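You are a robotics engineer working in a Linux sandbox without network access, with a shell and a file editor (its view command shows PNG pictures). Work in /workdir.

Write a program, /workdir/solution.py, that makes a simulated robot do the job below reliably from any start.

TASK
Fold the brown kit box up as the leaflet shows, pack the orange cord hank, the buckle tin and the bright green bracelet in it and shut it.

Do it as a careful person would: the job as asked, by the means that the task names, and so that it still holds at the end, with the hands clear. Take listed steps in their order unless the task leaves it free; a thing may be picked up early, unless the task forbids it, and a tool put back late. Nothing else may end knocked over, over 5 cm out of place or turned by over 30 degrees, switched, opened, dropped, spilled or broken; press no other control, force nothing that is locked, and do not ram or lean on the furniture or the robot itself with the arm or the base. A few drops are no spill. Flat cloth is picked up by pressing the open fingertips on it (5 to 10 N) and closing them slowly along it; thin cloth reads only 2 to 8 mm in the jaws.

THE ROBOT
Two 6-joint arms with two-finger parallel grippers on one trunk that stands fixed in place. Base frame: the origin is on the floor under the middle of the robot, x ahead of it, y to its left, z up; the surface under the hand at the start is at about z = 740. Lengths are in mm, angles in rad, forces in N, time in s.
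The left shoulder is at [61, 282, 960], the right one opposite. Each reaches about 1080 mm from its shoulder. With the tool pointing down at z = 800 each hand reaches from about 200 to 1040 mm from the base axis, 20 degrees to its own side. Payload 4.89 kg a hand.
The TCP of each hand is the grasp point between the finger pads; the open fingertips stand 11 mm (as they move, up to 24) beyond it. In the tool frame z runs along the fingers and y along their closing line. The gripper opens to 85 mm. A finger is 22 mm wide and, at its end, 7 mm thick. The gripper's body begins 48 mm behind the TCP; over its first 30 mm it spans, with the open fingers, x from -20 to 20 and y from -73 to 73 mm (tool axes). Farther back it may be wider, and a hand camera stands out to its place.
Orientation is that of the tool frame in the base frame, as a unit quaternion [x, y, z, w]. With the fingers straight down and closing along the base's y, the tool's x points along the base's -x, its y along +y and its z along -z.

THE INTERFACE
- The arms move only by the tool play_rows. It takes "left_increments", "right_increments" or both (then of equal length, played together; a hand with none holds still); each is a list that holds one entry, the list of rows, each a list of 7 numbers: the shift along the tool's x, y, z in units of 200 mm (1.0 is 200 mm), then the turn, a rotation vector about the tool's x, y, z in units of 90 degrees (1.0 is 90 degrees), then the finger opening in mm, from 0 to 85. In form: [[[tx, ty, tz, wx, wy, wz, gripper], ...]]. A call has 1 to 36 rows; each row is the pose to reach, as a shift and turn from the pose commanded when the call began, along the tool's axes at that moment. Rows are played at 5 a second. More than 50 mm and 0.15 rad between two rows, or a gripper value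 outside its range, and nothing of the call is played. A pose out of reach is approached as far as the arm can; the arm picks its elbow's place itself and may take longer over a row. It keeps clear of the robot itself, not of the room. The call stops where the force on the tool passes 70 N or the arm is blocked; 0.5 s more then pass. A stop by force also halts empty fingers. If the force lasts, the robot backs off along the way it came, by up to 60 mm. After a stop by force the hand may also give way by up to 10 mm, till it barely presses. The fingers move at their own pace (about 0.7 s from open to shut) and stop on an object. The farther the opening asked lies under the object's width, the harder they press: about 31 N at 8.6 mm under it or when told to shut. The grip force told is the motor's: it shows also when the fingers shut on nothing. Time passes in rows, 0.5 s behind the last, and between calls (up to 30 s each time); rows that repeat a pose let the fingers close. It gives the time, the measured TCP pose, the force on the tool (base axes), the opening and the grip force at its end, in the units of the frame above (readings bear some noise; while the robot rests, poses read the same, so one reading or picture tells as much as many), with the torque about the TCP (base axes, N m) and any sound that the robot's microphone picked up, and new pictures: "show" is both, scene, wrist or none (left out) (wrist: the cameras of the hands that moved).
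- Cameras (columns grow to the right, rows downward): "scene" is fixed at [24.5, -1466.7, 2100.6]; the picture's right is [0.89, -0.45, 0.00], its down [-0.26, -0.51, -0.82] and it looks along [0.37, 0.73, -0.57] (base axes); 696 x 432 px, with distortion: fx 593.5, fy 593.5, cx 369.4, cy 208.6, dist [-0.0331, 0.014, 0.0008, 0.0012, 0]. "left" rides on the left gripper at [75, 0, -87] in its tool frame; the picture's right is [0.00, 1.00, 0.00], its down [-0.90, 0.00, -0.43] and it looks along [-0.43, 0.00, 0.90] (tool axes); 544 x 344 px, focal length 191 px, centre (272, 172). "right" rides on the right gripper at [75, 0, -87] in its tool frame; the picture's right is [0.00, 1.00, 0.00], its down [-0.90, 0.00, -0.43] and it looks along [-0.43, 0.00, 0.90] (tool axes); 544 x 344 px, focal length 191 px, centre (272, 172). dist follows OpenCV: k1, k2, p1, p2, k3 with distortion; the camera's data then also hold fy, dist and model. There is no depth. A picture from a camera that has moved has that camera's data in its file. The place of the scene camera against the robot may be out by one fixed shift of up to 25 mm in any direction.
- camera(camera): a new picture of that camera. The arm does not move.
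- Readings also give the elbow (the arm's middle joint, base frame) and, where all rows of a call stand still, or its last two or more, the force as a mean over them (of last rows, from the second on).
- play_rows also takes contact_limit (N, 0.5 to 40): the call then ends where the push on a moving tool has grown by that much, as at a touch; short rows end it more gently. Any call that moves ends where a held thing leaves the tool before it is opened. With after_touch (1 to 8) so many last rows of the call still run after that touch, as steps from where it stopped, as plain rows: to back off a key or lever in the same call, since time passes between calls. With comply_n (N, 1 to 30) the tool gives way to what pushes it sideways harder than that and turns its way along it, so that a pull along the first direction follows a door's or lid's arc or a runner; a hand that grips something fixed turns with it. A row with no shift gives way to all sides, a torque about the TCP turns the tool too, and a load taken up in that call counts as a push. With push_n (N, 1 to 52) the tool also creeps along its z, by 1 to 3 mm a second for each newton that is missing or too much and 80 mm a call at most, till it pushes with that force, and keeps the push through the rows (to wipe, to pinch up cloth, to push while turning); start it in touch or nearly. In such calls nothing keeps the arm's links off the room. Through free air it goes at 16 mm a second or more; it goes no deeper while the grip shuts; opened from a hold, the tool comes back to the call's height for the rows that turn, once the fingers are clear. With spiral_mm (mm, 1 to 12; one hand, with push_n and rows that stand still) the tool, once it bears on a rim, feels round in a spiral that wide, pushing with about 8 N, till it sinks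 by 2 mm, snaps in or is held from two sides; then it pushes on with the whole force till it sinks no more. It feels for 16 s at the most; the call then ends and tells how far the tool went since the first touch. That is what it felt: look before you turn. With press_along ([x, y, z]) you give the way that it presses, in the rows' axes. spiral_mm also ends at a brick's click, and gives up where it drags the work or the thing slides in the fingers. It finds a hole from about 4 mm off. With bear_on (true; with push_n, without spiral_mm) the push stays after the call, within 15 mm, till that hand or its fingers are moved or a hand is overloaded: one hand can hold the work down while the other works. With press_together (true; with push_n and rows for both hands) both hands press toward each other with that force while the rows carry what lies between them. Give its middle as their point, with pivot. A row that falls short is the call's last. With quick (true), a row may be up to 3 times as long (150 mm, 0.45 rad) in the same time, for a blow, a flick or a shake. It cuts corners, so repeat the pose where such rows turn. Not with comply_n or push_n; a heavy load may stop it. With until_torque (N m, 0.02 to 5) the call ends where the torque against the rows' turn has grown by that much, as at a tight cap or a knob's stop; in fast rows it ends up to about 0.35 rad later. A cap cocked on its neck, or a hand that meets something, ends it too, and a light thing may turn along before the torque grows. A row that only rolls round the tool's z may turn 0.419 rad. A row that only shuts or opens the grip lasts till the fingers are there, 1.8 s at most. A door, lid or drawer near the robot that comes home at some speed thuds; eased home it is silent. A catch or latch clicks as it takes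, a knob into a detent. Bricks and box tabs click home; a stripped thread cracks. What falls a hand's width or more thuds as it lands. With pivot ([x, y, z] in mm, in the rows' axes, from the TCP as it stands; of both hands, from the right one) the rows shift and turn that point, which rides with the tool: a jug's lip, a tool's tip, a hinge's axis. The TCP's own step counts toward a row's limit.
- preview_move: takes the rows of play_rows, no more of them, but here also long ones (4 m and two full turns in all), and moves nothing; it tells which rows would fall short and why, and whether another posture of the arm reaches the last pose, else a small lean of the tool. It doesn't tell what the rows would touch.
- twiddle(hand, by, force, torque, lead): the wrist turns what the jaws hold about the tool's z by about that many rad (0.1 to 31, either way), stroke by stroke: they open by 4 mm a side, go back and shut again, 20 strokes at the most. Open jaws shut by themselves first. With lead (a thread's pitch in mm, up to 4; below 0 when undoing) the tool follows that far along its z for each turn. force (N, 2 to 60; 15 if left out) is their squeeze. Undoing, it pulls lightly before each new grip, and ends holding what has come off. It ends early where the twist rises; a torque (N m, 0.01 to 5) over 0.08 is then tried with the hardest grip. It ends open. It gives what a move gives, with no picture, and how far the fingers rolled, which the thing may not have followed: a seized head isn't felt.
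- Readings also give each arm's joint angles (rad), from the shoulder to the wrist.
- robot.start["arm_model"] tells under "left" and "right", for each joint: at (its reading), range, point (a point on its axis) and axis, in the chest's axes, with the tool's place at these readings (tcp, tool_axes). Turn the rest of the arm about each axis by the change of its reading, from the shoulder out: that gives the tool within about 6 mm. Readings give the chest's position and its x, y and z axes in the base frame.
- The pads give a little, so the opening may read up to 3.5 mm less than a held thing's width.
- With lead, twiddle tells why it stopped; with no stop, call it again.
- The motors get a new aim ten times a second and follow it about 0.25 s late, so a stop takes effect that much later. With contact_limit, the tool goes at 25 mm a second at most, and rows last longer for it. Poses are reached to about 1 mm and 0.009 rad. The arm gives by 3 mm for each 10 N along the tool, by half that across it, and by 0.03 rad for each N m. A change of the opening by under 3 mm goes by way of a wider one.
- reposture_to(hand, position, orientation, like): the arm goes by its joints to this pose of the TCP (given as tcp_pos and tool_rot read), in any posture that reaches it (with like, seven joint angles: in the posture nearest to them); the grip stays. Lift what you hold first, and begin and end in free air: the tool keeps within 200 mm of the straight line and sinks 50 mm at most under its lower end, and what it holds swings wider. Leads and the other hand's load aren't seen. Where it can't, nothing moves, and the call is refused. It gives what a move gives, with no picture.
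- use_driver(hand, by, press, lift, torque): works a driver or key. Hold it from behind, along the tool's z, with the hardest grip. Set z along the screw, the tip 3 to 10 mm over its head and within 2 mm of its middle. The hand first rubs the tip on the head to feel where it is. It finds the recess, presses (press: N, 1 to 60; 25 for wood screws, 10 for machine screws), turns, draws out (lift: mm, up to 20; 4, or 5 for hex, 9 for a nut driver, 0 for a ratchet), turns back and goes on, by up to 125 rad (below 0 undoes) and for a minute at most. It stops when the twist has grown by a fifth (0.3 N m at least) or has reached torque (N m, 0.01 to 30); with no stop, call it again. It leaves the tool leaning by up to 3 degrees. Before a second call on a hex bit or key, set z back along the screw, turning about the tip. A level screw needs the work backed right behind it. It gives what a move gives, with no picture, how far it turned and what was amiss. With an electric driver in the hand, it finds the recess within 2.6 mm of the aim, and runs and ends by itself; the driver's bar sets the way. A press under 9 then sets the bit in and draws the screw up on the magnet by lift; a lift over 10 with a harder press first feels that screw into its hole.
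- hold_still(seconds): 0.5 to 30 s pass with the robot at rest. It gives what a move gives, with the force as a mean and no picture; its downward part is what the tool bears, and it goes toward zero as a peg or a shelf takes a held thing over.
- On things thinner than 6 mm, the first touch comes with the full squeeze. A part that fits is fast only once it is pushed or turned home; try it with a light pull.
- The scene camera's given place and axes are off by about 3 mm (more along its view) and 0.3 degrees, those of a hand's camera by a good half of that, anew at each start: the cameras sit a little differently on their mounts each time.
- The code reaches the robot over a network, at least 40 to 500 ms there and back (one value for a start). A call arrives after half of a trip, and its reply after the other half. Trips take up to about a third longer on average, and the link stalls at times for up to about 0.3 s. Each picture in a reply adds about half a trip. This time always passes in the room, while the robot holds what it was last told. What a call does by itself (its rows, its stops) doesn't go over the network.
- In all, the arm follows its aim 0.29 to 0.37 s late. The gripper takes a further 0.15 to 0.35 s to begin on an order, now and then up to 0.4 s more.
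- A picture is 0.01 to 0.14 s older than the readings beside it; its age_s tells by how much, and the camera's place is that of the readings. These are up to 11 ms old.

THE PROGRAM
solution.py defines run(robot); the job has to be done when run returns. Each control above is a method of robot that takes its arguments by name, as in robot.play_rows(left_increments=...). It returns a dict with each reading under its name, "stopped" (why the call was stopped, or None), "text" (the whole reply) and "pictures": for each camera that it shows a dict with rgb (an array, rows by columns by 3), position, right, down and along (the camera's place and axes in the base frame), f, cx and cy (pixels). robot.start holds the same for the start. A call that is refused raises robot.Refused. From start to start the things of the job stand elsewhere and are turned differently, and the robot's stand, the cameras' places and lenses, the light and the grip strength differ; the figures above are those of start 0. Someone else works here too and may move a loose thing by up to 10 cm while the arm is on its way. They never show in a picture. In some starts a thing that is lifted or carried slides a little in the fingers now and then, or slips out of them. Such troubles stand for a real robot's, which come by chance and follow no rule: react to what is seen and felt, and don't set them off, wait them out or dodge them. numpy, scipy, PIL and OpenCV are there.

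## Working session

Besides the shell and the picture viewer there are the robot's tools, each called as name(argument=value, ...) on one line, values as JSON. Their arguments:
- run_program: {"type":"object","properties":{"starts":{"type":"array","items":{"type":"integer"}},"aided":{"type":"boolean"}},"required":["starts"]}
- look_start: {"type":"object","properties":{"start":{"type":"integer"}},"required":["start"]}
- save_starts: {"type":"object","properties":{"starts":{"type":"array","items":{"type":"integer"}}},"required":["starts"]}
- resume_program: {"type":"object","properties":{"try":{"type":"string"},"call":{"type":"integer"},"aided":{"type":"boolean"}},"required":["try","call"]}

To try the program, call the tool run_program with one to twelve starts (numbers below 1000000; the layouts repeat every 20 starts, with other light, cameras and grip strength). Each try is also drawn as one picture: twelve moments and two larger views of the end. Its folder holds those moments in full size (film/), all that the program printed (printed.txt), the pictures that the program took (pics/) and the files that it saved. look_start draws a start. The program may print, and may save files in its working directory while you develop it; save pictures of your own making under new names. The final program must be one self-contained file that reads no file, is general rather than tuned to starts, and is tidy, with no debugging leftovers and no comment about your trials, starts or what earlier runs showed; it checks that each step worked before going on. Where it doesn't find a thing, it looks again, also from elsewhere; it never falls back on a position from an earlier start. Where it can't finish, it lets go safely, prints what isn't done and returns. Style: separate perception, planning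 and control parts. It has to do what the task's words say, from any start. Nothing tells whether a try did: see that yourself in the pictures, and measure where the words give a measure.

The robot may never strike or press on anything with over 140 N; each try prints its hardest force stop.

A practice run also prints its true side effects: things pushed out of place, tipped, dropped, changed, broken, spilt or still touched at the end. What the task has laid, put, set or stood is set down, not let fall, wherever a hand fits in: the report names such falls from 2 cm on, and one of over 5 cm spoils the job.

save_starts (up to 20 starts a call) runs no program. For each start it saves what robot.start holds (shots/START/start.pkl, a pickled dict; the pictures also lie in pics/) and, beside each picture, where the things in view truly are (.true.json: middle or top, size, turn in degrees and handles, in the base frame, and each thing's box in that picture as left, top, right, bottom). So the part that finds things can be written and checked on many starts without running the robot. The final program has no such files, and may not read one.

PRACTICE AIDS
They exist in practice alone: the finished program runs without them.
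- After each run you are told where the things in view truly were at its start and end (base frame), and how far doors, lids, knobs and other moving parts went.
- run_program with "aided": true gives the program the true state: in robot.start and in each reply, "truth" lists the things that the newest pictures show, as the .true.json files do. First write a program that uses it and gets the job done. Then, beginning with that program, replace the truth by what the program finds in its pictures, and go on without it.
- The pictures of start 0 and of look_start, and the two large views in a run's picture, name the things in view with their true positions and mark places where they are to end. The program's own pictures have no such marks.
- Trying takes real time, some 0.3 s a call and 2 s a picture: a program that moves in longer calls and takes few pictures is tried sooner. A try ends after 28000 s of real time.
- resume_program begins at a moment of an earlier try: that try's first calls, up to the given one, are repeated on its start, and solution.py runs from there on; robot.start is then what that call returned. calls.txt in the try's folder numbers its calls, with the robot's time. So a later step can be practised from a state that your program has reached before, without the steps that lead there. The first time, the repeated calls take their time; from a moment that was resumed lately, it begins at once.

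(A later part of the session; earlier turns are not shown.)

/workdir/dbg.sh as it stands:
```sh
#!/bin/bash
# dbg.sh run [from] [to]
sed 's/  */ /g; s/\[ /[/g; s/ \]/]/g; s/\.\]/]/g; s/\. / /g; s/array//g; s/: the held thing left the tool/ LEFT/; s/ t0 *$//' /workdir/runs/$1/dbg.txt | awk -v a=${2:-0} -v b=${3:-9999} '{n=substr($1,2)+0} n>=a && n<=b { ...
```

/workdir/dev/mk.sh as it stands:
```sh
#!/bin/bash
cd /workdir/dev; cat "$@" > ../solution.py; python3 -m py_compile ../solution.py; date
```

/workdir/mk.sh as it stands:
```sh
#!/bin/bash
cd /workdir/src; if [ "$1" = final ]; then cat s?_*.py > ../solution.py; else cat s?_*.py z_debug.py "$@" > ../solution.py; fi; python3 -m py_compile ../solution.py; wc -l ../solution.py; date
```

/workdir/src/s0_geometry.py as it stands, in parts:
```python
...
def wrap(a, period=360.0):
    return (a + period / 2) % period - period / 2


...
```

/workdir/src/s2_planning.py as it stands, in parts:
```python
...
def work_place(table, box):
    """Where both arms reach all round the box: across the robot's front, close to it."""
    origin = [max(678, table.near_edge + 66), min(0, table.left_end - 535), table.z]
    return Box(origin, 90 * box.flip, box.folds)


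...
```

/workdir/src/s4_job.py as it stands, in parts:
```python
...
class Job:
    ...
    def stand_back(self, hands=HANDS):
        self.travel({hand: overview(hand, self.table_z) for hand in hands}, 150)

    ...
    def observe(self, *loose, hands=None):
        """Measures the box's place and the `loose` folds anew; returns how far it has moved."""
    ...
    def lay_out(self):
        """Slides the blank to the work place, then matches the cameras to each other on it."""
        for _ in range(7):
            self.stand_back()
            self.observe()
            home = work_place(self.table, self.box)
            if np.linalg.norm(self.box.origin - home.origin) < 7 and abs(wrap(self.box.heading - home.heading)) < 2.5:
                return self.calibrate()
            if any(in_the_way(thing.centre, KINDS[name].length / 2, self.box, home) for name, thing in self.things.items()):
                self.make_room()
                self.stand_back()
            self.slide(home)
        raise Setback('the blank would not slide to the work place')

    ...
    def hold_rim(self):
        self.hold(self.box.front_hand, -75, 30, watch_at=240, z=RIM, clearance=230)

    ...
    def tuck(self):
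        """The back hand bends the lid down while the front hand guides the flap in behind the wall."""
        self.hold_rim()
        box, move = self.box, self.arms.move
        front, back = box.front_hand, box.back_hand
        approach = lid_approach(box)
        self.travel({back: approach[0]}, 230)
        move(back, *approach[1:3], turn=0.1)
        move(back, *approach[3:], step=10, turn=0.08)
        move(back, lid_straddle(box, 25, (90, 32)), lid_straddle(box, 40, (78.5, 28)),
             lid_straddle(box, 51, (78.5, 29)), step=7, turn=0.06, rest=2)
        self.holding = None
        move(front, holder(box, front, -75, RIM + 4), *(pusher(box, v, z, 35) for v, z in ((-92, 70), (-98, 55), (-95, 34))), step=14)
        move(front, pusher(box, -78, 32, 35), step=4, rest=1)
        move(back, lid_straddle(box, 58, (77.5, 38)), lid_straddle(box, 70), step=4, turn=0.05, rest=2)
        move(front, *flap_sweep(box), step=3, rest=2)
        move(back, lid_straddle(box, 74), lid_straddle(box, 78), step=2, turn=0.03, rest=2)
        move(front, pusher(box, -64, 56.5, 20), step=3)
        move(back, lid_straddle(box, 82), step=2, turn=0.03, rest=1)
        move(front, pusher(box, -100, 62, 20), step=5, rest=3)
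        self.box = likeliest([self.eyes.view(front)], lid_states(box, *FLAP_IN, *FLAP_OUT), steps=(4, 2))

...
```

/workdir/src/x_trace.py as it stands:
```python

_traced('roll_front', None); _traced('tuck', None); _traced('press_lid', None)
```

resume_program(try="044_start5", call=63, aided=true)

```text
start 5: the program ran to its end; ended at 152 s after 13 calls; force stops 0; side effects: none; picture: runs/046_start5/film.png
truly, at the start (base frame, mm): brown kit box middle [752.0, 67.0, 741.0], turned 27.0 degrees; orange cord hank middle [834.0, 496.0, 750.0], turned 164.0 degrees; brown kit box inside top [751.0, 69.0, 743.0], turned 27.0 degrees; buckle tin middle [779.0, -208.0, 749.0], turned 117.0 degrees; bright green bracelet middle [878.0, -168.0, 749.0], turned -62.0 degrees; brown kit box lid flap middle [624.0, 323.0, 741.0], turned to 0.0 degrees (shut 90.0, open 0.0); brown kit box left lid wing middle [574.0, 200.0, 741.0], turned to 0.0 degrees (shut 90.0, open 0.0); brown kit box lid middle [665.0, 242.0, 741.0], turned to -0.0 degrees (shut 90.0, open 0.0); brown kit box right lid wing middle [753.0, 289.0, 741.0], turned to 0.0 degrees (shut 90.0, open 0.0); brown kit box left back ear middle [609.0, 107.0, 741.0], turned to 0.0 degrees (shut 90.0, open 0.0); brown kit box back wall middle [707.0, 157.0, 741.0], turned to -0.0 degrees (shut 90.0, open 0.0); brown kit box left front ear middle [699.0, -74.0, 741.0], turned to -0.0 degrees (shut 90.0, open 0.0); brown kit box right back ear middle [806.0, 205.0, 741.0], turned to 0.0 degrees (shut 90.0, open 0.0); brown kit box left side middle [653.0, 18.0, 741.0], turned to 0.0 degrees (shut 90.0, open 0.0); brown kit box wall top middle [809.0, -47.0, 741.0], turned to -0.0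 degrees (shut 90.0, open 0.0); brown kit box front wall middle [797.0, -23.0, 741.0], turned to -0.0 degrees (shut 90.0, open 0.0)
truly, at the end (base frame, mm): brown kit box middle [683.0, 0.0, 742.0], turned 1.0 degrees; orange cord hank middle [834.0, 496.0, 750.0], turned 164.0 degrees; brown kit box inside top [683.0, 2.0, 743.0], turned 1.0 degrees; buckle tin middle [779.0, -243.0, 749.0], turned 117.0 degrees; bright green bracelet middle [923.0, -202.0, 749.0], turned -57.0 degrees
truly, parts that move: brown kit box lid flap turns from 90 (shut) to 0 (open) degrees: 0 at the start, 0 to 0.3 on the way, 0.3 at the end; brown kit box left lid wing turns from 90 (shut) to 0 (open) degrees: 0 at the start, 0 to 0.4 on the way, 0.4 at the end; brown kit box lid turns from 90 (shut) to 0 (open) degrees: -0 at the start, -0 to 0.2 on the way, 0.2 at the end; brown kit box right lid wing turns from 90 (shut) to 0 (open) degrees: 0 at the start, 0 to 0.2 on the way, 0.2 at the end; brown kit box left back ear turns from 90 (shut) to 0 (open) degrees: 0 at the start, 0 to 0 on the way, 0 at the end; brown kit box back wall turns from 90 (shut) to 0 (open) degrees: -0 at the start, -0.3 to -0 on the way, -0.3 at the end; brown kit box left front ear turns from 90 (shut) to 0 (open) degrees: -0 at the start, -0 to 0.1 on the way, 0.1 at the end; brown kit box right back ear turns from 90 (shut) to 0 (open) degrees: 0 at the start, 0 to 0 on the way, 0 at the end
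```

```bash
cd /workdir && sed 's/  */ /g' runs/046_start5/dbg.txt | cut -c1-330; cat runs/046_start5/printed.txt
```

```text
#4 128s box lr [694.5 1.5] 93.9 q0.90 err[-1.5 0.6] -0.1 t0 
#4 128s thing hank r None true [834.0, 496.0, 750.0] tilt0
#4 128s table 578.0 638.0 1275 {'bracelet': array([ 918.7, -199.6]), 'tin': array([ 779.1, -240.8]), 'hank': array([834.2, 499.2])}
#5 135s r aim[700.6 -87.7 805.8] at[700.1 -88.5 806. ] f[-0.6 0.1 -0.9] l aim[679.4 220.3 805.8] at[678.6 221.5 805.1] f[ 0. -0.7 -0.2]
#6 136s r aim[700.6 -87.7 760.8] at[699.4 -88.9 760.5] f[ 0.3 -0.2 -0.1] l aim[679.4 220.3 760.8] at[678.6 220.5 759.6] f[ 1.2 0.3 -0.4]
#7 139s r aim[700.6 -87.7 736.8] at[701.2 -89. 744.9] f[-4.2 -0.5 17.4] l aim[679.4 220.3 736.8] at[678.8 220.4 744.9] f[-4.9 -2.7 19.9]
#7 139s felt 739.46
#8 145s l aim[678. 219.4 736.3] at[676.7 221.5 744.9] f[-7.9 2.4 20.6] r aim[678. -89.4 736.3] at[677.2 -91. 745.2] f[-8.1 -2.6 21.8]
#9 146s l aim[678. 219.4 760.3] at[677.8 221.2 759.5] f[-0.3 0.9 0.2] r aim[678. -89.4 760.3] at[678.7 -90. 759.5] f[0.5 0. 0.5]
#13 152s box lr [682.1 0.9] 90.7 q0.90 err[-0.8 0.9] -0.3 t0 
#13 152s end cpu 3
```

```bash
cd /workdir && python3 - <<'EOF'
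p='src/s4_job.py'; s=open(p).read()
s=s.replace('''        for _ in range(7):
            self.stand_back()
            self.observe()
            home = work_place(self.table, self.box)
            if np.linalg.norm(self.box.origin - home.origin) < 7 and abs(wrap(self.box.heading - home.heading)) < 2.5:
''','''        for within in (7, 7, 7, 8, 10, 13, 16, 20):
            self.stand_back()
            self.observe()
            home = work_place(self.table, self.box)
            if max(np.linalg.norm(self.box.origin - home.origin), 3 * abs(wrap(self.box.heading - home.heading))) < within:
''')
open(p,'w').write(s)
EOF
for r in 0 2 6 8 9 10; do echo == $r; ./dbg.sh 044_start$r | awk '/-- roll_front/{p=1} /heard/{p=0} p' | sed 's/B\[[^]]*\] f\[[^]]*\] w[0-9.]*//; s/^#[0-9]* *//' | grep -v "LEFT\|--" | sed -n '2,8p' | tr '\n' ';' ; echo;  done; for r in 0 6 9; do echo == $r; ./dbg.sh 044_start$r | awk '/-- tuck/{p=1} p' | tail -22; done
```

```text
== 0
F*[-72.5 51.1] f[-0.7 2.4] w47.4;F*[-62.3 15.8] f[2.3 1.5] w29.5;F*[-64.7 14.7] f[2.9 2.3] w24.7;F*[-66.2 15] f[7.4 -0.1] w21.5;F*[-69.3 15.9] f[7.5 -2.1] w16.0;F*[-72.3 16.4] f[2.1 -7.6] w9.2;F*[-72.8 16.3] f[0.6 0.2] w16.4;
== 2
F*[-201.8 32] f[-0.6 0.5] w47.5;F*[-70.9 50.7] f[-1 1.3] w47.5;F*[-63.1 16.6] f[3.7 1.6] w31.0;F*[-65.4 15.1] f[3.5 2.5] w24.8;F*[-67 15] f[8 -1.8] w21.8;F*[-69.7 16.1] f[6.2 -5] w16.8;F*[-73.3 16.7] f[3.3 -9.5] w9.1;
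== 6
F*[-72.7 52.8] f[-1.2 2.9] w47.4 ;F*[-63.3 17.8] f[-0 4.6] w30.7 ;F*[-65.6 16.7] f[-1.6 3.6] w25.0 ;F*[-67.6 16.5] f[1.5 1.4] w22.1 ;F*[-69.5 16.8] f[8.4 -0.9] w19.1 ;F*[-73.7 18.8] f[-3.8 -1.9] w9.4 ;F*[-73.8 18.6] f[-0.6 0] w16.7 ;
== 8
F*[-74.5 53.9] f[-3.6 4.6] w48.6;F*[-63.7 15.7] f[0.6 1.9] w30.7;F*[-66.1 14.9] f[-1.3 0.6] w25.3;F*[-68.1 15.1] f[3.3 0.6] w21.6;F*[-71 15.9] f[4.7 -3.4] w16.5;F*[-73.9 16.7] f[-2.4 -6.1] w9.5;F*[-73.9 17.3] f[0 0.1] w16.2;
== 9
F*[-202 31.3] f[-0.2 -0.1] w46.7;F*[-72.4 51] f[-3.3 4.2] w48.1;F*[-62.8 16.2] f[0.8 1.5] w30.3;F*[-65.4 15.2] f[2.3 1.2] w25.2;F*[-67.6 15.3] f[1.7 2.8] w21.6;F*[-69.7 15.9] f[5.5 -3.4] w17.3;F*[-73.4 16.8] f[-0.8 -8.1] w9.3;
== 10
F*[-71.6 51.5] f[-1.5 2.1] w47.7;F*[-62.9 15.9] f[1.9 3.7] w30.7;F*[-65.5 14.1] f[4.2 -0.2] w24.7;F*[-65.5 14.1] f[12.4 0] w21.4;F*[-69.4 15.4] f[7.9 -2.9] w15.3;F*[-71.7 15.9] f[6.1 -7.3] w9.3;F*[-71.9 16.4] f[0 0.1] w15.4;
== 0
#306  F*[-72.7 50.8] f[-3.4 24.3] w0.2
#307  F*[-74 49.7] f[-3.9 27.2] w0.2
#308  box l [679.4 5] 90.0 q0.94 err[0.4 0] -0.0
#309  B*[277.7 231.4] f[0 0.6] w70.0 F[-75.5 49.4] f[-5.3 27.2] w0.2
#310  B*[280.3 229.4] f[0.6 1.1] w70.0 F[-75.4 49.4] f[-3.7 26.4] w0.2
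#311  B*[223.3 50.5] f[-1 0.5] w70.0 F[-75.5 49.3] f[-5.1 26.5] w0.2
#312  B*[103.7 63] f[0.6 -0.8] w70.0 F[-75.5 49.2] f[-4.7 26.3] w0.2
#313  B*[57.7 56.5] f[2 1] w70.4 F[-75.5 49.1] f[-4.7 26.2] w0.2
#314  B[57.9 56] f[1.3 2.7] w70.4 F*[-106.3 26] f[-0.8 0.3] w0.2
#315  B[57.8 56] f[-0.4 1.5] w70.4 F*[-88.7 24.9] f[-0.3 -0.2] w0.2
#316  B*[47.5 54.4] f[1.3 1.2] w69.9 F[-89.1 25.1] f[-1.9 0.4] w0.2
#317  B[48.4 57.6] f[2.5 7.3] w71.7 F*[-74.1 52.7] f[-2.9 0.2] w0.2
#318  B*[45.7 52.2] f[1.7 4.4] w71.7 F[-74 53.4] f[-2.5 0.2] w0.2
#319  B[45.7 50.9] f[1.7 2.9] w71.0 F*[-78.1 51.7] f[-2.8 -0.3] w0.2
#320  B*[44.9 49.7] f[3 3.8] w71.6
#321  B[44.3 48.4] f[1.5 2.5] w70.9 F*[-113.1 57.3] f[-0.1 0.1] w0.2
#322  -- press_lid
#323  B[46.5 48.1] f[1.9 2.4] w70.6 F*[-41.5 87.6] f[0.2 0.2] w0.2
#324  F*[-37.8 87.7] f[-0.3 -0.1] w0.2
#326  F*[-38.1 50.8] f[-0.2 0.5] w0.2
#336  box lr [679.6 -3.6] 89.7 q0.94 err[-0.4 -1.6] -0.3
#338  end wt=89 cpu 13
== 6
#339  F*[-66.1 55.6] f[-0.9 26.8] w0.1
#340  F*[-66.2 55.6] f[-0.4 28.6] w0.1
#341  F*[-66.2 55.6] f[-0.6 27.6] w0.1
#342  box r [678.5 -0.4] -89.7 q0.90 err[1.5 -1.6] 0.3
#343  F[-66.2 55.6] f[-0.1 27] w0.1 B*[278.5 230.8] f[1 -0.5] w69.9
#344  F[-65.8 55.6] f[-1.9 27.3] w0.1 B*[220.3 52.8] f[0.3 -0.1] w69.9
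#345  F[-66.5 54.5] f[-3.4 25.5] w0.1 B*[103.9 65.7] f[1.2 0] w69.9
#346  F[-66.7 54.3] f[-4.3 25] w0.1 B*[56.8 58] f[3.3 0.4] w70.1
#347  F*[-103.9 28.1] f[0.4 0.8] w0.1 B[56.3 57.9] f[0.8 2.1] w70.1
#348  F*[-87.1 25.9] f[-2.9 -0.1] w0.1 B[56.5 57.8] f[2.7 1] w70.1
#349  F[-87 25.9] f[-2.2 0.1] w0.1 B*[46.8 58] f[2.1 1.6] w70.1
#350  F*[-70.6 53.8] f[-2.3 -0.5] w0.1 B[47.3 59.6] f[2.3 6.5] w70.9
#351  F[-70.7 54.3] f[-2.4 -0] w0.1 B*[43.8 54.7] f[3.4 5.4] w71.1
#352  F*[-74.1 53.3] f[-1.4 -0.6] w0.1 B[43.9 53.8] f[2.5 3.8] w70.7
#353  F[-74.4 52.8] f[-2.5 -0.1] w0.1 B*[43.3 52.1] f[3.5 5.5] w71.7
#354  >> row 4 (right hand) LEFT
#356  F*[-110.9 57.9] f[0.1 0] w0.1 B[43.5 49.9] f[0.6 2.2] w70.2
#357  -- press_lid
#358  F*[-38.8 86.8] f[0.4 0.5] w0.1 B[48.1 49.5] f[0.8 2.2] w70.4
#360  F*[-37.4 50.8] f[0 0] w0.1
#370  box lr [675.6 5.5] -89.3 q0.97 err[0.7 -1.5] -0.3
#371  end wt=90 cpu 15
== 9
#310  F*[-66.7 55.8] f[1.2 27.9] w0.0
#311  F*[-65.6 55.9] f[0.4 30.1] w0.0
#312  box l [673.6 -5.3] 89.6 q0.82 err[0.6 -0.3] 0.6
#313  B*[280 232] f[-0.5 -0.1] w69.7 F[-65.4 55.9] f[0.3 29] w0.0
#314  B*[280.3 229.8] f[-0.2 -0.1] w69.7 F[-65.4 55.9] f[-0 30.1] w0.0
#315  B*[223.7 52.5] f[-0.7 -0.7] w69.7 F[-65.4 55.9] f[0.2 31.2] w0.0
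#316  B*[105.7 63.3] f[0.6 0.3] w69.7 F[-65.7 55.9] f[-0.7 30.4] w0.0
#317  B*[59 55.4] f[2.6 1.1] w70.1 F[-65.7 55.8] f[-0.9 30.5] w0.0
#318  B[58.6 55] f[0.7 1] w70.1 F*[-104.3 28.1] f[-0.2 0.3] w0.0
#319  B[59 54.7] f[1.8 0.4] w70.1 F*[-87.3 26] f[-2.5 0.6] w0.0
#320  B*[47.2 54] f[1.5 1.1] w70.1
#321  B[47.7 55.7] f[2.4 4.9] w70.7 F*[-71.3 53.1] f[-2.3 -0.4] w0.0
#322  B*[45.4 51.2] f[2.3 5.5] w71.3 F[-71.6 52.9] f[-3 -0.1] w0.0
#323  B[45.5 50.5] f[2.9 4.6] w71.0 F*[-74.9 52.1] f[-3.2 -0.1] w0.0
#324  B*[45.2 49.1] f[3.6 4.5] w71.7 F[-75.5 51.6] f[-3.4 -0.5] w0.0
#325  >> row 4 (left hand) LEFT
#327  F*[-110.1 58] f[-0.3 0.1] w0.0
#328  -- press_lid
#329  F*[-37.4 87.9] f[0.3 0.1] w0.0
#331  F*[-38.4 51.2] f[-0 0.5] w0.0
#340  box lr [673.1 -10.5] 89.3 q0.95
#342  end wt=90 cpu 12
```

```bash
cd /workdir && ./dbg.sh 044_start0 290 308; ./dbg.sh 044_start0 195 222 | grep box; for r in 2 8 10; do ./dbg.sh 044_start$r | awk '/-- tuck/{p=1} p' | grep -v "^.*>>" | sed -n '2,13p' | grep "box\|f\[[^ ]* [12][0-9]" | head -4;  done
```

```text
#290  thing hank l [682.8 49.9] err[1.8 -0.1] z753 tilt0 1
#294  box lr [678.9 4.4] 89.7 q0.98 err[-0.1 -0.6] -0.3
#297  thing bracelet r [711.2 -8] err[-0.8 1] z752 tilt0
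#297  thing tin r [636.5 -5.8] err[-0.5 0.2] z752 tilt0
#297  thing hank r [681.4 50.7] err[0.4 0.7] z753 tilt0 0
#297  -- tuck
#298  B*[244.1 216.4] f[-0.1 0.6] w0.0
#299  B*[239.1 218.9] f[-0.6 0.1] w0.0
#300  F*[-62.7 117.4] f[-0.2 0.8] w0.2
#301  F*[-67.6 115] f[0.3 -1.1] w0.2
#303  box lr [679.3 3.9] 90.0 q0.90 err[0.3 -1.1] -0.0
#304  F*[-68.1 70.6] f[0.6 -0.9] w0.2
#305  F*[-70.6 52.1] f[-4.1 22.1] w0.2
#306  F*[-72.7 50.8] f[-3.4 24.3] w0.2
#307  F*[-74 49.7] f[-3.9 27.2] w0.2
#308  box l [679.4 5] 90.0 q0.94 err[0.4 0] -0.0
#198  box lr [679.8 1.1] 90.1 q0.88 err[-0.2 -0.9] 0.1
#202  box l [680.5 0.6] 90.2 q0.96 err[0.5 -1.4] 0.2 t1
#218  box lr [679.3 3.1] 90.0 q0.92 err[-0.7 0.1] 0.0 t0 bw:45 lid:23 |bw=45 fw=90 iw=89 lbe=92 lfe=91 ls=91 lid=23 rbe=93 rfe=91 rs=90 wt=90
#331  box lr [678.4 0.6] 90.6 q0.88 err[1.4 -0.4] -0.4
#333  F*[-65.4 56] f[-1.1 28.9] w0.1
#334  F*[-66.2 55.9] f[-0.2 28.8] w0.1
#335  box l [678.5 0.6] 90.7 q0.96 err[1.5 -0.4] -0.3
#307  box lr [677.1 -0.2] 90.9 q0.85 err[0.1 0.8] -0.1
#310  F*[-65.8 55.8] f[1.8 28.2] w0.0
#311  box l [677.4 -0.8] 90.8 q0.92 err[0.5 0.2] -0.2
#312  B*[282.2 229.5] f[0.1 -0.7] w71.0 F[-65 55.8] f[0.8 28.7] w0.0
#282  box lr [675.1 2.1] 90.8 q0.84 err[1.1 0.1] -0.2
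#284  F*[-65.8 56] f[-0.6 29.5] w0.1
#285  F*[-66.2 55.9] f[0.6 28.6] w0.1
#286  box l [675.6 2.5] 90.8 q0.89 err[1.6 0.5] -0.2
```

```bash
cd /workdir && sed -i 's/self.hold(self.box.front_hand, -75, 30, watch_at=240/self.hold(self.box.front_hand, -73, 30, watch_at=240/; s/holder(box, front, -75, RIM + 4)/holder(box, front, -73, RIM + 4)/' src/s4_job.py && grep -n "\-73" src/s4_job.py && ./mk.sh x_trace.py
```

```text
441:        self.hold(self.box.front_hand, -73, 30, watch_at=240, z=RIM, clearance=230)
522:        move(front, holder(box, front, -73, RIM + 4), *(pusher(box, v, z, 35) for v, z in ((-92, 70), (-98, 55), (-95, 34))), step=14)
1681 ../solution.py
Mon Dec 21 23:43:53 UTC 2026
```

run_program(starts=[5,11,12,13,14,15,16,18,19], aided=true)

```text
start 5: the program ran to its end; ended at 843 s after 346 calls; force stops 0; side effects: none; picture: runs/047_start5/film.png
truly, at the start (base frame, mm): brown kit box middle [752.0, 67.0, 741.0], turned 27.0 degrees; orange cord hank middle [834.0, 496.0, 750.0], turned 164.0 degrees; brown kit box inside top [751.0, 69.0, 743.0], turned 27.0 degrees; buckle tin middle [779.0, -208.0, 749.0], turned 117.0 degrees; bright green bracelet middle [878.0, -168.0, 749.0], turned -62.0 degrees; brown kit box lid flap middle [624.0, 323.0, 741.0], turned to 0.0 degrees (shut 90.0, open 0.0); brown kit box left lid wing middle [574.0, 200.0, 741.0], turned to 0.0 degrees (shut 90.0, open 0.0); brown kit box lid middle [665.0, 242.0, 741.0], turned to -0.0 degrees (shut 90.0, open 0.0); brown kit box right lid wing middle [753.0, 289.0, 741.0], turned to 0.0 degrees (shut 90.0, open 0.0); brown kit box left back ear middle [609.0, 107.0, 741.0], turned to 0.0 degrees (shut 90.0, open 0.0); brown kit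 box back wall middle [707.0, 157.0, 741.0], turned to -0.0 degrees (shut 90.0, open 0.0); brown kit box left front ear middle [699.0, -74.0, 741.0], turned to -0.0 degrees (shut 90.0, open 0.0); brown kit box right back ear middle [806.0, 205.0, 741.0], turned to 0.0 degrees (shut 90.0, open 0.0); brown kit box left side middle [653.0, 18.0, 741.0], turned to 0.0 degrees (shut 90.0, open 0.0); brown kit box wall top middle [809.0, -47.0, 741.0], turned to -0.0 degrees (shut 90.0, open 0.0); brown kit box front wall middle [797.0, -23.0, 741.0], turned to -0.0 degrees (shut 90.0, open 0.0)
truly, at the end (base frame, mm): brown kit box inside top [677.0, -6.0, 743.0], turned 0.0 degrees; brown kit box wall top middle [677.0, -81.0, 788.0], turned to 94.8 degrees (shut 90.0, open 0.0)
truly, parts that move: brown kit box lid flap turns from 90 (shut) to 0 (open) degrees: 0 at the start, 0 to 113.5 on the way, 85.6 at the end; brown kit box left lid wing turns from 90 (shut) to 0 (open) degrees: 0 at the start, -0.2 to 160.4 on the way, 94.5 at the end; brown kit box lid turns from 90 (shut) to 0 (open) degrees: -0 at the start, -0.2 to 94 on the way, 94 at the end; brown kit box right lid wing turns from 90 (shut) to 0 (open) degrees: 0 at the start, 0 to 162.2 on the way, 92.8 at the end; brown kit box left back ear turns from 90 (shut) to 0 (open) degrees: 0 at the start, -51.7 to 163.1 on the way, 89.4 at the end; brown kit box back wall turns from 90 (shut) to 0 (open) degrees: -0 at the start, -0.3 to 90.6 on the way, 87.4 at the end; brown kit box left front ear turns from 90 (shut) to 0 (open) degrees: -0 at the start, -51.8 to 162.8 on the way, 89.6 at the end; brown kit box right back ear turns from 90 (shut) to 0 (open) degrees: 0 at the start, -69.4 to 162.5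 on the way, 89.5 at the end
The box is folded, packed and shut.

start 11: the program ran to its end; ended at 716 s after 316 calls; force stops 0; side effects: none; picture: runs/047_start11/film.png
truly, at the start (base frame, mm): brown kit box middle [818.0, 98.0, 741.0], turned 149.0 degrees; orange cord hank middle [887.0, 475.0, 750.0], turned 85.0 degrees; brown kit box inside top [817.0, 96.0, 743.0], turned 149.0 degrees; buckle tin middle [782.0, -246.0, 749.0], turned -146.0 degrees; bright green bracelet middle [913.0, -189.0, 749.0], turned -162.0 degrees; brown kit box lid flap middle [671.0, -148.0, 741.0], turned to 0.0 degrees (shut 90.0, open 0.0); brown kit box right lid wing middle [630.0, -21.0, 741.0], turned to 0.0 degrees (shut 90.0, open 0.0); brown kit box lid middle [718.0, -70.0, 741.0], turned to 0.0 degrees (shut 90.0, open 0.0); brown kit box left lid wing middle [802.0, -124.0, 741.0], turned to 0.0 degrees (shut 90.0, open 0.0); brown kit box back wall middle [766.0, 12.0, 741.0], turned to -0.0 degrees (shut 90.0, open 0.0); brown kit box right back ear middle [672.0, 68.0, 741.0], turned to 0.0 degrees (shut 90.0, open 0.0); brown kit box right side middle [723.0, 154.0, 741.0], turned to 0.0 degrees (shut 90.0, open 0.0); brown kit box left back ear middle [861.0, -44.0, 741.0], turned to 0.0 degrees (shut 90.0, open 0.0); brown kit box right front ear middle [776.0, 242.0, 741.0], turned to -0.0 degrees (shut 90.0, open 0.0)
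truly, at the end (base frame, mm): brown kit box middle [686.0, 6.0, 741.0], turned 179.0 degrees; brown kit box inside top [686.0, 5.0, 743.0], turned 179.0 degrees; brown kit box wall top middle [687.0, 80.0, 788.0], turned to 94.8 degrees (shut 90.0, open 0.0)
truly, parts that move: brown kit box lid flap turns from 90 (shut) to 0 (open) degrees: 0 at the start, 0 to 113.9 on the way, 85.9 at the end; brown kit box right lid wing turns from 90 (shut) to 0 (open) degrees: 0 at the start, -3.8 to 158.7 on the way, 93.2 at the end; brown kit box lid turns from 90 (shut) to 0 (open) degrees: 0 at the start, -0.2 to 93.8 on the way, 93.8 at the end; brown kit box left lid wing turns from 90 (shut) to 0 (open) degrees: 0 at the start, 0 to 159.4 on the way, 93.5 at the end; brown kit box back wall turns from 90 (shut) to 0 (open) degrees: -0 at the start, -0.4 to 90.7 on the way, 87.4 at the end; brown kit box right back ear turns from 90 (shut) to 0 (open) degrees: 0 at the start, -60.1 to 166 on the way, 89.4 at the end; brown kit box right side turns from 90 (shut) to 0 (open) degrees: 0 at the start, -2.2 to 155.1 on the way, 90.4 at the end; brown kit box left back ear turns from 90 (shut) to 0 (open) degrees: 0 at the start, -66.7 to 166.3 on the way, 89.4 at the end
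The box is folded, packed and shut.

start 12: the program ran to its end; ended at 760 s after 337 calls; force stops 0; side effects: none; picture: runs/047_start12/film.png
truly, at the start (base frame, mm): brown kit box middle [739.0, -50.0, 741.0], turned -30.0 degrees; orange cord hank middle [772.0, 295.0, 750.0], turned -112.0 degrees; brown kit box inside top [740.0, -49.0, 743.0], turned -30.0 degrees; buckle tin middle [755.0, -311.0, 749.0], turned 6.0 degrees; bright green bracelet middle [909.0, -359.0, 749.0], turned 0.0 degrees; brown kit box left back ear middle [693.0, 91.0, 741.0], turned to 0.0 degrees (shut 90.0, open 0.0); brown kit box left side middle [643.0, 5.0, 741.0], turned to 0.0 degrees (shut 90.0, open 0.0); brown kit box left lid wing middle [751.0, 171.0, 741.0], turned to 0.0 degrees (shut 90.0, open 0.0); brown kit box left front ear middle [592.0, -84.0, 741.0], turned to -0.0 degrees (shut 90.0, open 0.0); brown kit box back wall middle [789.0, 37.0, 741.0], turned to -0.0 degrees (shut 90.0, open 0.0); brown kit box lid middle [836.0, 119.0, 741.0], turned to 0.0 degrees (shut 90.0, open 0.0); brown kit box inner wall middle [662.0, -183.0, 741.0], turned to 0.0 degrees (shut 90.0, open 0.0); brown kit box front wall middle [689.0, -137.0, 741.0], turned to -0.0 degrees (shut 90.0, open 0.0); brown kit box wall top middle [676.0, -161.0, 741.0], turned to -0.0 degrees (shut 90.0, open 0.0); brown kit box right front ear middle [783.0, -194.0, 741.0], turned to -0.0 degrees (shut 90.0, open 0.0); brown kit box lid flap middle [881.0, 198.0, 741.0], turned to 0.0 degrees (shut 90.0, open 0.0)
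truly, at the end (base frame, mm): brown kit box middle [681.0, -11.0, 741.0], turned -2.0 degrees; brown kit box inside top [681.0, -9.0, 743.0], turned -2.0 degrees; brown kit box wall top middle [679.0, -84.0, 788.0], turned to 94.8 degrees (shut 90.0, open 0.0)
truly, parts that move: brown kit box left back ear turns from 90 (shut) to 0 (open) degrees: 0 at the start, -59.2 to 164.6 on the way, 89.4 at the end; brown kit box left side turns from 90 (shut) to 0 (open) degrees: 0 at the start, -0.3 to 154.8 on the way, 90.4 at the end; brown kit box left lid wing turns from 90 (shut) to 0 (open) degrees: 0 at the start, -0.1 to 160 on the way, 94 at the end; brown kit box left front ear turns from 90 (shut) to 0 (open) degrees: -0 at the start, -59.2 to 163.1 on the way, 89.6 at the end; brown kit box back wall turns from 90 (shut) to 0 (open) degrees: -0 at the start, -0.9 to 90.7 on the way, 87.4 at the end; brown kit box lid turns from 90 (shut) to 0 (open) degrees: 0 at the start, -0.2 to 94.1 on the way, 94.1 at the end; brown kit box inner wall turns from 90 (shut) to 0 (open) degrees: 0 at the start, 0 to 110 on the way, 84.3 at the end; brown kit box front wall turns from 90 (shut) to 0 (open) degrees: -0 at the start, -0 to 90.8 on the way, 89.4 at the end
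The box is folded, packed and shut.

start 13: the program ran to its end; ended at 764 s after 343 calls; force stops 0; side effects: none; picture: runs/047_start13/film.png
truly, at the start (base frame, mm): brown kit box middle [809.0, 34.0, 741.0], turned 29.0 degrees; orange cord hank middle [902.0, 372.0, 750.0], turned 20.0 degrees; brown kit box inside top [808.0, 35.0, 743.0], turned 29.0 degrees; buckle tin middle [916.0, -201.0, 749.0], turned 98.0 degrees; bright green bracelet middle [780.0, -203.0, 749.0], turned 152.0 degrees; brown kit box lid flap middle [672.0, 284.0, 741.0], turned to 0.0 degrees (shut 90.0, open 0.0); brown kit box lid middle [715.0, 205.0, 741.0], turned to -0.0 degrees (shut 90.0, open 0.0); brown kit box left lid wing middle [626.0, 160.0, 741.0], turned to 0.0 degrees (shut 90.0, open 0.0); brown kit box right lid wing middle [802.0, 256.0, 741.0], turned to 0.0 degrees (shut 90.0, open 0.0); brown kit box left front ear middle [762.0, -109.0, 741.0], turned to -0.0 degrees (shut 90.0, open 0.0); brown kit box back wall middle [761.0, 122.0, 741.0], turned to -0.0 degrees (shut 90.0, open 0.0); brown kit box left back ear middle [665.0, 69.0, 741.0], turned to 0.0 degrees (shut 90.0, open 0.0); brown kit box right back ear middle [858.0, 174.0, 741.0], turned to 0.0 degrees (shut 90.0, open 0.0); brown kit box left side middle [713.0, -19.0, 741.0], turned to 0.0 degrees (shut 90.0, open 0.0); brown kit box inner wall middle [883.0, -101.0, 741.0], turned to 0.0 degrees (shut 90.0, open 0.0); brown kit box wall top middle [870.0, -78.0, 741.0], turned to -0.0 degrees (shut 90.0, open 0.0)
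truly, at the end (base frame, mm): brown kit box inside top [688.0, -5.0, 743.0], turned 2.0 degrees; brown kit box wall top middle [691.0, -80.0, 788.0], turned to 94.4 degrees (shut 90.0, open 0.0)
truly, parts that move: brown kit box lid flap turns from 90 (shut) to 0 (open) degrees: 0 at the start, 0 to 110.9 on the way, 85.8 at the end; brown kit box lid turns from 90 (shut) to 0 (open) degrees: -0 at the start, -0.3 to 93.8 on the way, 93.8 at the end; brown kit box left lid wing turns from 90 (shut) to 0 (open) degrees: 0 at the start, -1.8 to 160.3 on the way, 94.2 at the end; brown kit box right lid wing turns from 90 (shut) to 0 (open) degrees: 0 at the start, 0 to 160.6 on the way, 94.5 at the end; brown kit box left front ear turns from 90 (shut) to 0 (open) degrees: -0 at the start, -53.1 to 172 on the way, 89.6 at the end; brown kit box back wall turns from 90 (shut) to 0 (open) degrees: -0 at the start, -0.9 to 90.7 on the way, 87.4 at the end; brown kit box left back ear turns from 90 (shut) to 0 (open) degrees: 0 at the start, -53.1 to 165.1 on the way, 89.4 at the end; brown kit box right back ear turns from 90 (shut) to 0 (open) degrees: 0 at the start, -68.3 to 162.5 on the way, 89.5 at the end
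The box is folded, packed and shut.

start 14: the program ran to its end; ended at 797 s after 331 calls; force stops 0; side effects: none; picture: runs/047_start14/film.png
truly, at the start (base frame, mm): brown kit box middle [766.0, -78.0, 741.0], turned -10.0 degrees; orange cord hank middle [679.0, 281.0, 750.0], turned 43.0 degrees; brown kit box inside top [767.0, -76.0, 743.0], turned -10.0 degrees; buckle tin middle [777.0, -325.0, 749.0], turned 146.0 degrees; bright green bracelet middle [904.0, -292.0, 749.0], turned 122.0 degrees; brown kit box left lid wing middle [701.0, 134.0, 741.0], turned to 0.0 degrees (shut 90.0, open 0.0); brown kit box left back ear middle [675.0, 39.0, 741.0], turned to 0.0 degrees (shut 90.0, open 0.0); brown kit box inner wall middle [741.0, -230.0, 741.0], turned to 0.0 degrees (shut 90.0, open 0.0); brown kit box wall top middle [745.0, -203.0, 741.0], turned to -0.0 degrees (shut 90.0, open 0.0); brown kit box left side middle [658.0, -60.0, 741.0], turned to 0.0 degrees (shut 90.0, open 0.0); brown kit box left front ear middle [641.0, -161.0, 741.0], turned to -0.0 degrees (shut 90.0, open 0.0); brown kit box front wall middle [750.0, -177.0, 741.0], turned to -0.0 degrees (shut 90.0, open 0.0); brown kit box lid middle [799.0, 114.0, 741.0], turned to 0.0 degrees (shut 90.0, open 0.0); brown kit box back wall middle [783.0, 21.0, 741.0], turned to -0.0 degrees (shut 90.0, open 0.0); brown kit box lid flap middle [814.0, 204.0, 741.0], turned to 0.0 degrees (shut 90.0, open 0.0); brown kit box right front ear middle [858.0, -198.0, 741.0], turned to -0.0 degrees (shut 90.0, open 0.0)
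truly, at the end (base frame, mm): brown kit box middle [675.0, -4.0, 741.0], turned 0.0 degrees; brown kit box inside top [675.0, -2.0, 743.0], turned 0.0 degrees; brown kit box wall top middle [675.0, -77.0, 788.0], turned to 93.7 degrees (shut 90.0, open 0.0)
truly, parts that move: brown kit box left lid wing turns from 90 (shut) to 0 (open) degrees: 0 at the start, -0.7 to 157.3 on the way, 92.4 at the end; brown kit box left back ear turns from 90 (shut) to 0 (open) degrees: 0 at the start, -58.4 to 167 on the way, 89.4 at the end; brown kit box inner wall turns from 90 (shut) to 0 (open) degrees: 0 at the start, 0 to 109.3 on the way, 85.5 at the end; brown kit box wall top turns from 90 (shut) to 0 (open) degrees: -0 at the start, -0 to 97.6 on the way, 93.7 at the end; brown kit box left side turns from 90 (shut) to 0 (open) degrees: 0 at the start, -0.6 to 155.2 on the way, 89.7 at the end; brown kit box left front ear turns from 90 (shut) to 0 (open) degrees: -0 at the start, -58.5 to 165.4 on the way, 89.6 at the end; brown kit box front wall turns from 90 (shut) to 0 (open) degrees: -0 at the start, -0 to 90.5 on the way, 89.4 at the end; brown kit box lid turns from 90 (shut) to 0 (open) degrees: 0 at the start, -0.2 to 93.8 on the way, 93.8 at the end
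The box is folded, packed and shut.

start 15: the program ran to its end; ended at 969 s after 431 calls; force stops 0; side effects: none; picture: runs/047_start15/film.png
truly, at the start (base frame, mm): brown kit box middle [772.0, -33.0, 741.0], turned -140.0 degrees; orange cord hank middle [827.0, 403.0, 750.0], turned 37.0 degrees; brown kit box inside top [773.0, -34.0, 743.0], turned -140.0 degrees; buckle tin middle [696.0, -230.0, 749.0], turned -106.0 degrees; bright green bracelet middle [769.0, -343.0, 749.0], turned 167.0 degrees; brown kit box inner wall middle [673.0, 84.0, 741.0], turned to 0.0 degrees (shut 90.0, open 0.0); brown kit box wall top middle [690.0, 64.0, 741.0], turned to -0.0 degrees (shut 90.0, open 0.0); brown kit box left front ear middle [790.0, 116.0, 741.0], turned to -0.0 degrees (shut 90.0, open 0.0); brown kit box front wall middle [707.0, 44.0, 741.0], turned to -0.0 degrees (shut 90.0, open 0.0); brown kit box right front ear middle [622.0, -26.0, 741.0], turned to -0.0 degrees (shut 90.0, open 0.0); brown kit box left side middle [856.0, 38.0, 741.0], turned to 0.0 degrees (shut 90.0, open 0.0); brown kit box right side middle [688.0, -104.0, 741.0], turned to 0.0 degrees (shut 90.0, open 0.0); brown kit box right back ear middle [753.0, -180.0, 741.0], turned to 0.0 degrees (shut 90.0, open 0.0); brown kit box left back ear middle [921.0, -38.0, 741.0], turned to 0.0 degrees (shut 90.0, open 0.0); brown kit box right lid wing middle [824.0, -249.0, 741.0], turned to 0.0 degrees (shut 90.0, open 0.0)
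truly, at the end (base frame, mm): brown kit box inside top [668.0, 150.0, 743.0], turned -178.0 degrees; brown kit box wall top middle [664.0, 226.0, 788.0], turned to 93.8 degrees (shut 90.0, open 0.0); brown kit box lid middle [668.0, 145.0, 787.0], turned to 94.0 degrees (shut 90.0, open 0.0); brown kit box right lid wing middle [587.0, 144.0, 769.0], turned to 94.3 degrees (shut 90.0, open 0.0); brown kit box front wall middle [664.0, 229.0, 765.0], turned to 89.4 degrees (shut 90.0, open 0.0); brown kit box inner wall middle [665.0, 222.0, 765.0], turned to 85.3 degrees (shut 90.0, open 0.0); brown kit box right side middle [581.0, 148.0, 765.0], turned to 90.2 degrees (shut 90.0, open 0.0)
truly, parts that move: brown kit box inner wall turns from 90 (shut) to 0 (open) degrees: 0 at the start, 0 to 109.6 on the way, 85.3 at the end; brown kit box wall top turns from 90 (shut) to 0 (open) degrees: -0 at the start, -0 to 97 on the way, 93.8 at the end; brown kit box left front ear turns from 90 (shut) to 0 (open) degrees: -0 at the start, -60.5 to 163.2 on the way, 89.6 at the end; brown kit box front wall turns from 90 (shut) to 0 (open) degrees: -0 at the start, -0.1 to 90.7 on the way, 89.4 at the end; brown kit box right front ear turns from 90 (shut) to 0 (open) degrees: -0 at the start, -60.1 to 161.3 on the way, 89.6 at the end; brown kit box left side turns from 90 (shut) to 0 (open) degrees: 0 at the start, 0 to 155.3 on the way, 90.1 at the end; brown kit box right side turns from 90 (shut) to 0 (open) degrees: 0 at the start, -0.9 to 155.1 on the way, 90.2 at the end; brown kit box right back ear turns from 90 (shut) to 0 (open) degrees: 0 at the start, -60.1 to 165.6 on the way, 89.4 at the end
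The box is folded, packed and shut.

start 16: the program ran to its end; ended at 878 s after 363 calls; force stops 0; side effects: none; picture: runs/047_start16/film.png
truly, at the start (base frame, mm): brown kit box middle [809.0, 2.0, 741.0], turned 23.0 degrees; orange cord hank middle [932.0, 300.0, 750.0], turned -25.0 degrees; brown kit box inside top [808.0, 3.0, 743.0], turned 23.0 degrees; buckle tin middle [689.0, -251.0, 749.0], turned 102.0 degrees; bright green bracelet middle [883.0, -274.0, 749.0], turned -150.0 degrees; brown kit box left lid wing middle [640.0, 146.0, 741.0], turned to 0.0 degrees (shut 90.0, open 0.0); brown kit box left back ear middle [669.0, 51.0, 741.0], turned to 0.0 degrees (shut 90.0, open 0.0); brown kit box lid middle [734.0, 182.0, 741.0], turned to 0.0 degrees (shut 90.0, open 0.0); brown kit box lid flap middle [699.0, 265.0, 741.0], turned to 0.0 degrees (shut 90.0, open 0.0); brown kit box back wall middle [770.0, 94.0, 741.0], turned to -0.0 degrees (shut 90.0, open 0.0); brown kit box left side middle [707.0, -41.0, 741.0], turned to 0.0 degrees (shut 90.0, open 0.0); brown kit box right lid wing middle [825.0, 223.0, 741.0], turned to 0.0 degrees (shut 90.0, open 0.0); brown kit box left front ear middle [747.0, -135.0, 741.0], turned to -0.0 degrees (shut 90.0, open 0.0); brown kit box right back ear middle [872.0, 136.0, 741.0], turned to 0.0 degrees (shut 90.0, open 0.0)
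truly, at the end (base frame, mm): brown kit box inside top [674.0, -4.0, 743.0], turned 0.0 degrees; brown kit box wall top middle [674.0, -79.0, 788.0], turned to 94.8 degrees (shut 90.0, open 0.0)
truly, parts that move: brown kit box left lid wing turns from 90 (shut) to 0 (open) degrees: 0 at the start, -0.3 to 159 on the way, 93.4 at the end; brown kit box left back ear turns from 90 (shut) to 0 (open) degrees: 0 at the start, -61.7 to 168.1 on the way, 89.4 at the end; brown kit box lid turns from 90 (shut) to 0 (open) degrees: 0 at the start, -0.2 to 94.3 on the way, 94.3 at the end; brown kit box lid flap turns from 90 (shut) to 0 (open) degrees: 0 at the start, 0 to 107.9 on the way, 85.3 at the end; brown kit box back wall turns from 90 (shut) to 0 (open) degrees: -0 at the start, -0.8 to 90.7 on the way, 87.4 at the end; brown kit box left side turns from 90 (shut) to 0 (open) degrees: 0 at the start, -0.8 to 155.5 on the way, 89.9 at the end; brown kit box right lid wing turns from 90 (shut) to 0 (open) degrees: 0 at the start, 0 to 159 on the way, 93.4 at the end; brown kit box left front ear turns from 90 (shut) to 0 (open) degrees: -0 at the start, -61.7 to 163.8 on the way, 89.6 at the end
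The box is folded, packed and shut.

start 18: the program ran to its end; ended at 894 s after 332 calls; force stops 0; side effects: none; picture: runs/047_start18/film.png
truly, at the start (base frame, mm): brown kit box middle [819.0, 33.0, 741.0], turned 9.0 degrees; orange cord hank middle [995.0, 408.0, 750.0], turned 167.0 degrees; brown kit box inside top [819.0, 35.0, 743.0], turned 9.0 degrees; buckle tin middle [715.0, -321.0, 749.0], turned 101.0 degrees; bright green bracelet middle [1020.0, -161.0, 749.0], turned 126.0 degrees; brown kit box left front ear middle [726.0, -84.0, 741.0], turned to -0.0 degrees (shut 90.0, open 0.0); brown kit box left lid wing middle [691.0, 215.0, 741.0], turned to 0.0 degrees (shut 90.0, open 0.0); brown kit box inner wall middle [842.0, -119.0, 741.0], turned to 0.0 degrees (shut 90.0, open 0.0); brown kit box wall top middle [838.0, -92.0, 741.0], turned to -0.0 degrees (shut 90.0, open 0.0); brown kit box left back ear middle [696.0, 116.0, 741.0], turned to 0.0 degrees (shut 90.0, open 0.0); brown kit box left side middle [710.0, 17.0, 741.0], turned to 0.0 degrees (shut 90.0, open 0.0); brown kit box front wall middle [834.0, -66.0, 741.0], turned to -0.0 degrees (shut 90.0, open 0.0); brown kit box lid flap middle [777.0, 316.0, 741.0], turned to 0.0 degrees (shut 90.0, open 0.0); brown kit box lid middle [790.0, 226.0, 741.0], turned to 0.0 degrees (shut 90.0, open 0.0); brown kit box back wall middle [804.0, 132.0, 741.0], turned to -0.0 degrees (shut 90.0, open 0.0); brown kit box right front ear middle [943.0, -52.0, 741.0], turned to -0.0 degrees (shut 90.0, open 0.0)
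truly, at the end (base frame, mm): brown kit box middle [676.0, -4.0, 741.0], turned 0.0 degrees; brown kit box inside top [676.0, -2.0, 743.0], turned 0.0 degrees; brown kit box wall top middle [676.0, -77.0, 789.0], turned to 90.5 degrees (shut 90.0, open 0.0)
truly, parts that move: brown kit box left front ear turns from 90 (shut) to 0 (open) degrees: -0 at the start, -55.1 to 164.5 on the way, 89.6 at the end; brown kit box left lid wing turns from 90 (shut) to 0 (open) degrees: 0 at the start, 0 to 158.8 on the way, 93.6 at the end; brown kit box inner wall turns from 90 (shut) to 0 (open) degrees: 0 at the start, 0 to 109.9 on the way, 88.6 at the end; brown kit box wall top turns from 90 (shut) to 0 (open) degrees: -0 at the start, -0 to 97.6 on the way, 90.5 at the end; brown kit box left back ear turns from 90 (shut) to 0 (open) degrees: 0 at the start, -55 to 166.9 on the way, 89.5 at the end; brown kit box left side turns from 90 (shut) to 0 (open) degrees: 0 at the start, -0.4 to 153.9 on the way, 90.9 at the end; brown kit box front wall turns from 90 (shut) to 0 (open) degrees: -0 at the start, -0.1 to 90.5 on the way, 89.4 at the end; brown kit box lid flap turns from 90 (shut) to 0 (open) degrees: 0 at the start, 0 to 112 on the way, 85.9 at the end
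The box is folded, packed and shut.

start 19: the program ran to its end; ended at 936 s after 354 calls; force stops 0; side effects: none; picture: runs/047_start19/film.png
truly, at the start (base frame, mm): brown kit box middle [801.0, 32.0, 741.0], turned -1.0 degrees; orange cord hank middle [799.0, 419.0, 750.0], turned 171.0 degrees; brown kit box inside top [801.0, 34.0, 743.0], turned -1.0 degrees; buckle tin middle [847.0, -226.0, 749.0], turned -56.0 degrees; bright green bracelet middle [955.0, -138.0, 749.0], turned 143.0 degrees; brown kit box left lid wing middle [704.0, 232.0, 741.0], turned to 0.0 degrees (shut 90.0, open 0.0); brown kit box left back ear middle [692.0, 134.0, 741.0], turned to 0.0 degrees (shut 90.0, open 0.0); brown kit box lid flap middle [805.0, 318.0, 741.0], turned to 0.0 degrees (shut 90.0, open 0.0); brown kit box lid middle [804.0, 228.0, 741.0], turned to 0.0 degrees (shut 90.0, open 0.0); brown kit box left front ear middle [690.0, -69.0, 741.0], turned to -0.0 degrees (shut 90.0, open 0.0); brown kit box back wall middle [802.0, 133.0, 741.0], turned to -0.0 degrees (shut 90.0, open 0.0); brown kit box left side middle [691.0, 34.0, 741.0], turned to 0.0 degrees (shut 90.0, open 0.0); brown kit box right lid wing middle [904.0, 229.0, 741.0], turned to 0.0 degrees (shut 90.0, open 0.0); brown kit box inner wall middle [799.0, -121.0, 741.0], turned to 0.0 degrees (shut 90.0, open 0.0); brown kit box wall top middle [800.0, -95.0, 741.0], turned to -0.0 degrees (shut 90.0, open 0.0); brown kit box front wall middle [800.0, -68.0, 741.0], turned to -0.0 degrees (shut 90.0, open 0.0)
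truly, at the end (base frame, mm): brown kit box middle [680.0, -13.0, 741.0], turned 0.0 degrees; brown kit box inside top [680.0, -12.0, 743.0], turned 0.0 degrees; brown kit box wall top middle [679.0, -87.0, 788.0], turned to 94.1 degrees (shut 90.0, open 0.0)
truly, parts that move: brown kit box left lid wing turns from 90 (shut) to 0 (open) degrees: 0 at the start, -1.9 to 163.2 on the way, 91.7 at the end; brown kit box left back ear turns from 90 (shut) to 0 (open) degrees: 0 at the start, -54.6 to 162.6 on the way, 89.4 at the end; brown kit box lid flap turns from 90 (shut) to 0 (open) degrees: 0 at the start, 0 to 111.6 on the way, 85.5 at the end; brown kit box lid turns from 90 (shut) to 0 (open) degrees: 0 at the start, -0.3 to 94.1 on the way, 94.1 at the end; brown kit box left front ear turns from 90 (shut) to 0 (open) degrees: -0 at the start, -54.7 to 164.1 on the way, 89.6 at the end; brown kit box back wall turns from 90 (shut) to 0 (open) degrees: -0 at the start, -0.6 to 90.6 on the way, 87.4 at the end; brown kit box left side turns from 90 (shut) to 0 (open) degrees: 0 at the start, -1.9 to 153.4 on the way, 90.8 at the end; brown kit box right lid wing turns from 90 (shut) to 0 (open) degrees: 0 at the start, 0 to 156.5 on the way, 92 at the end
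The box is folded, packed and shut.
```

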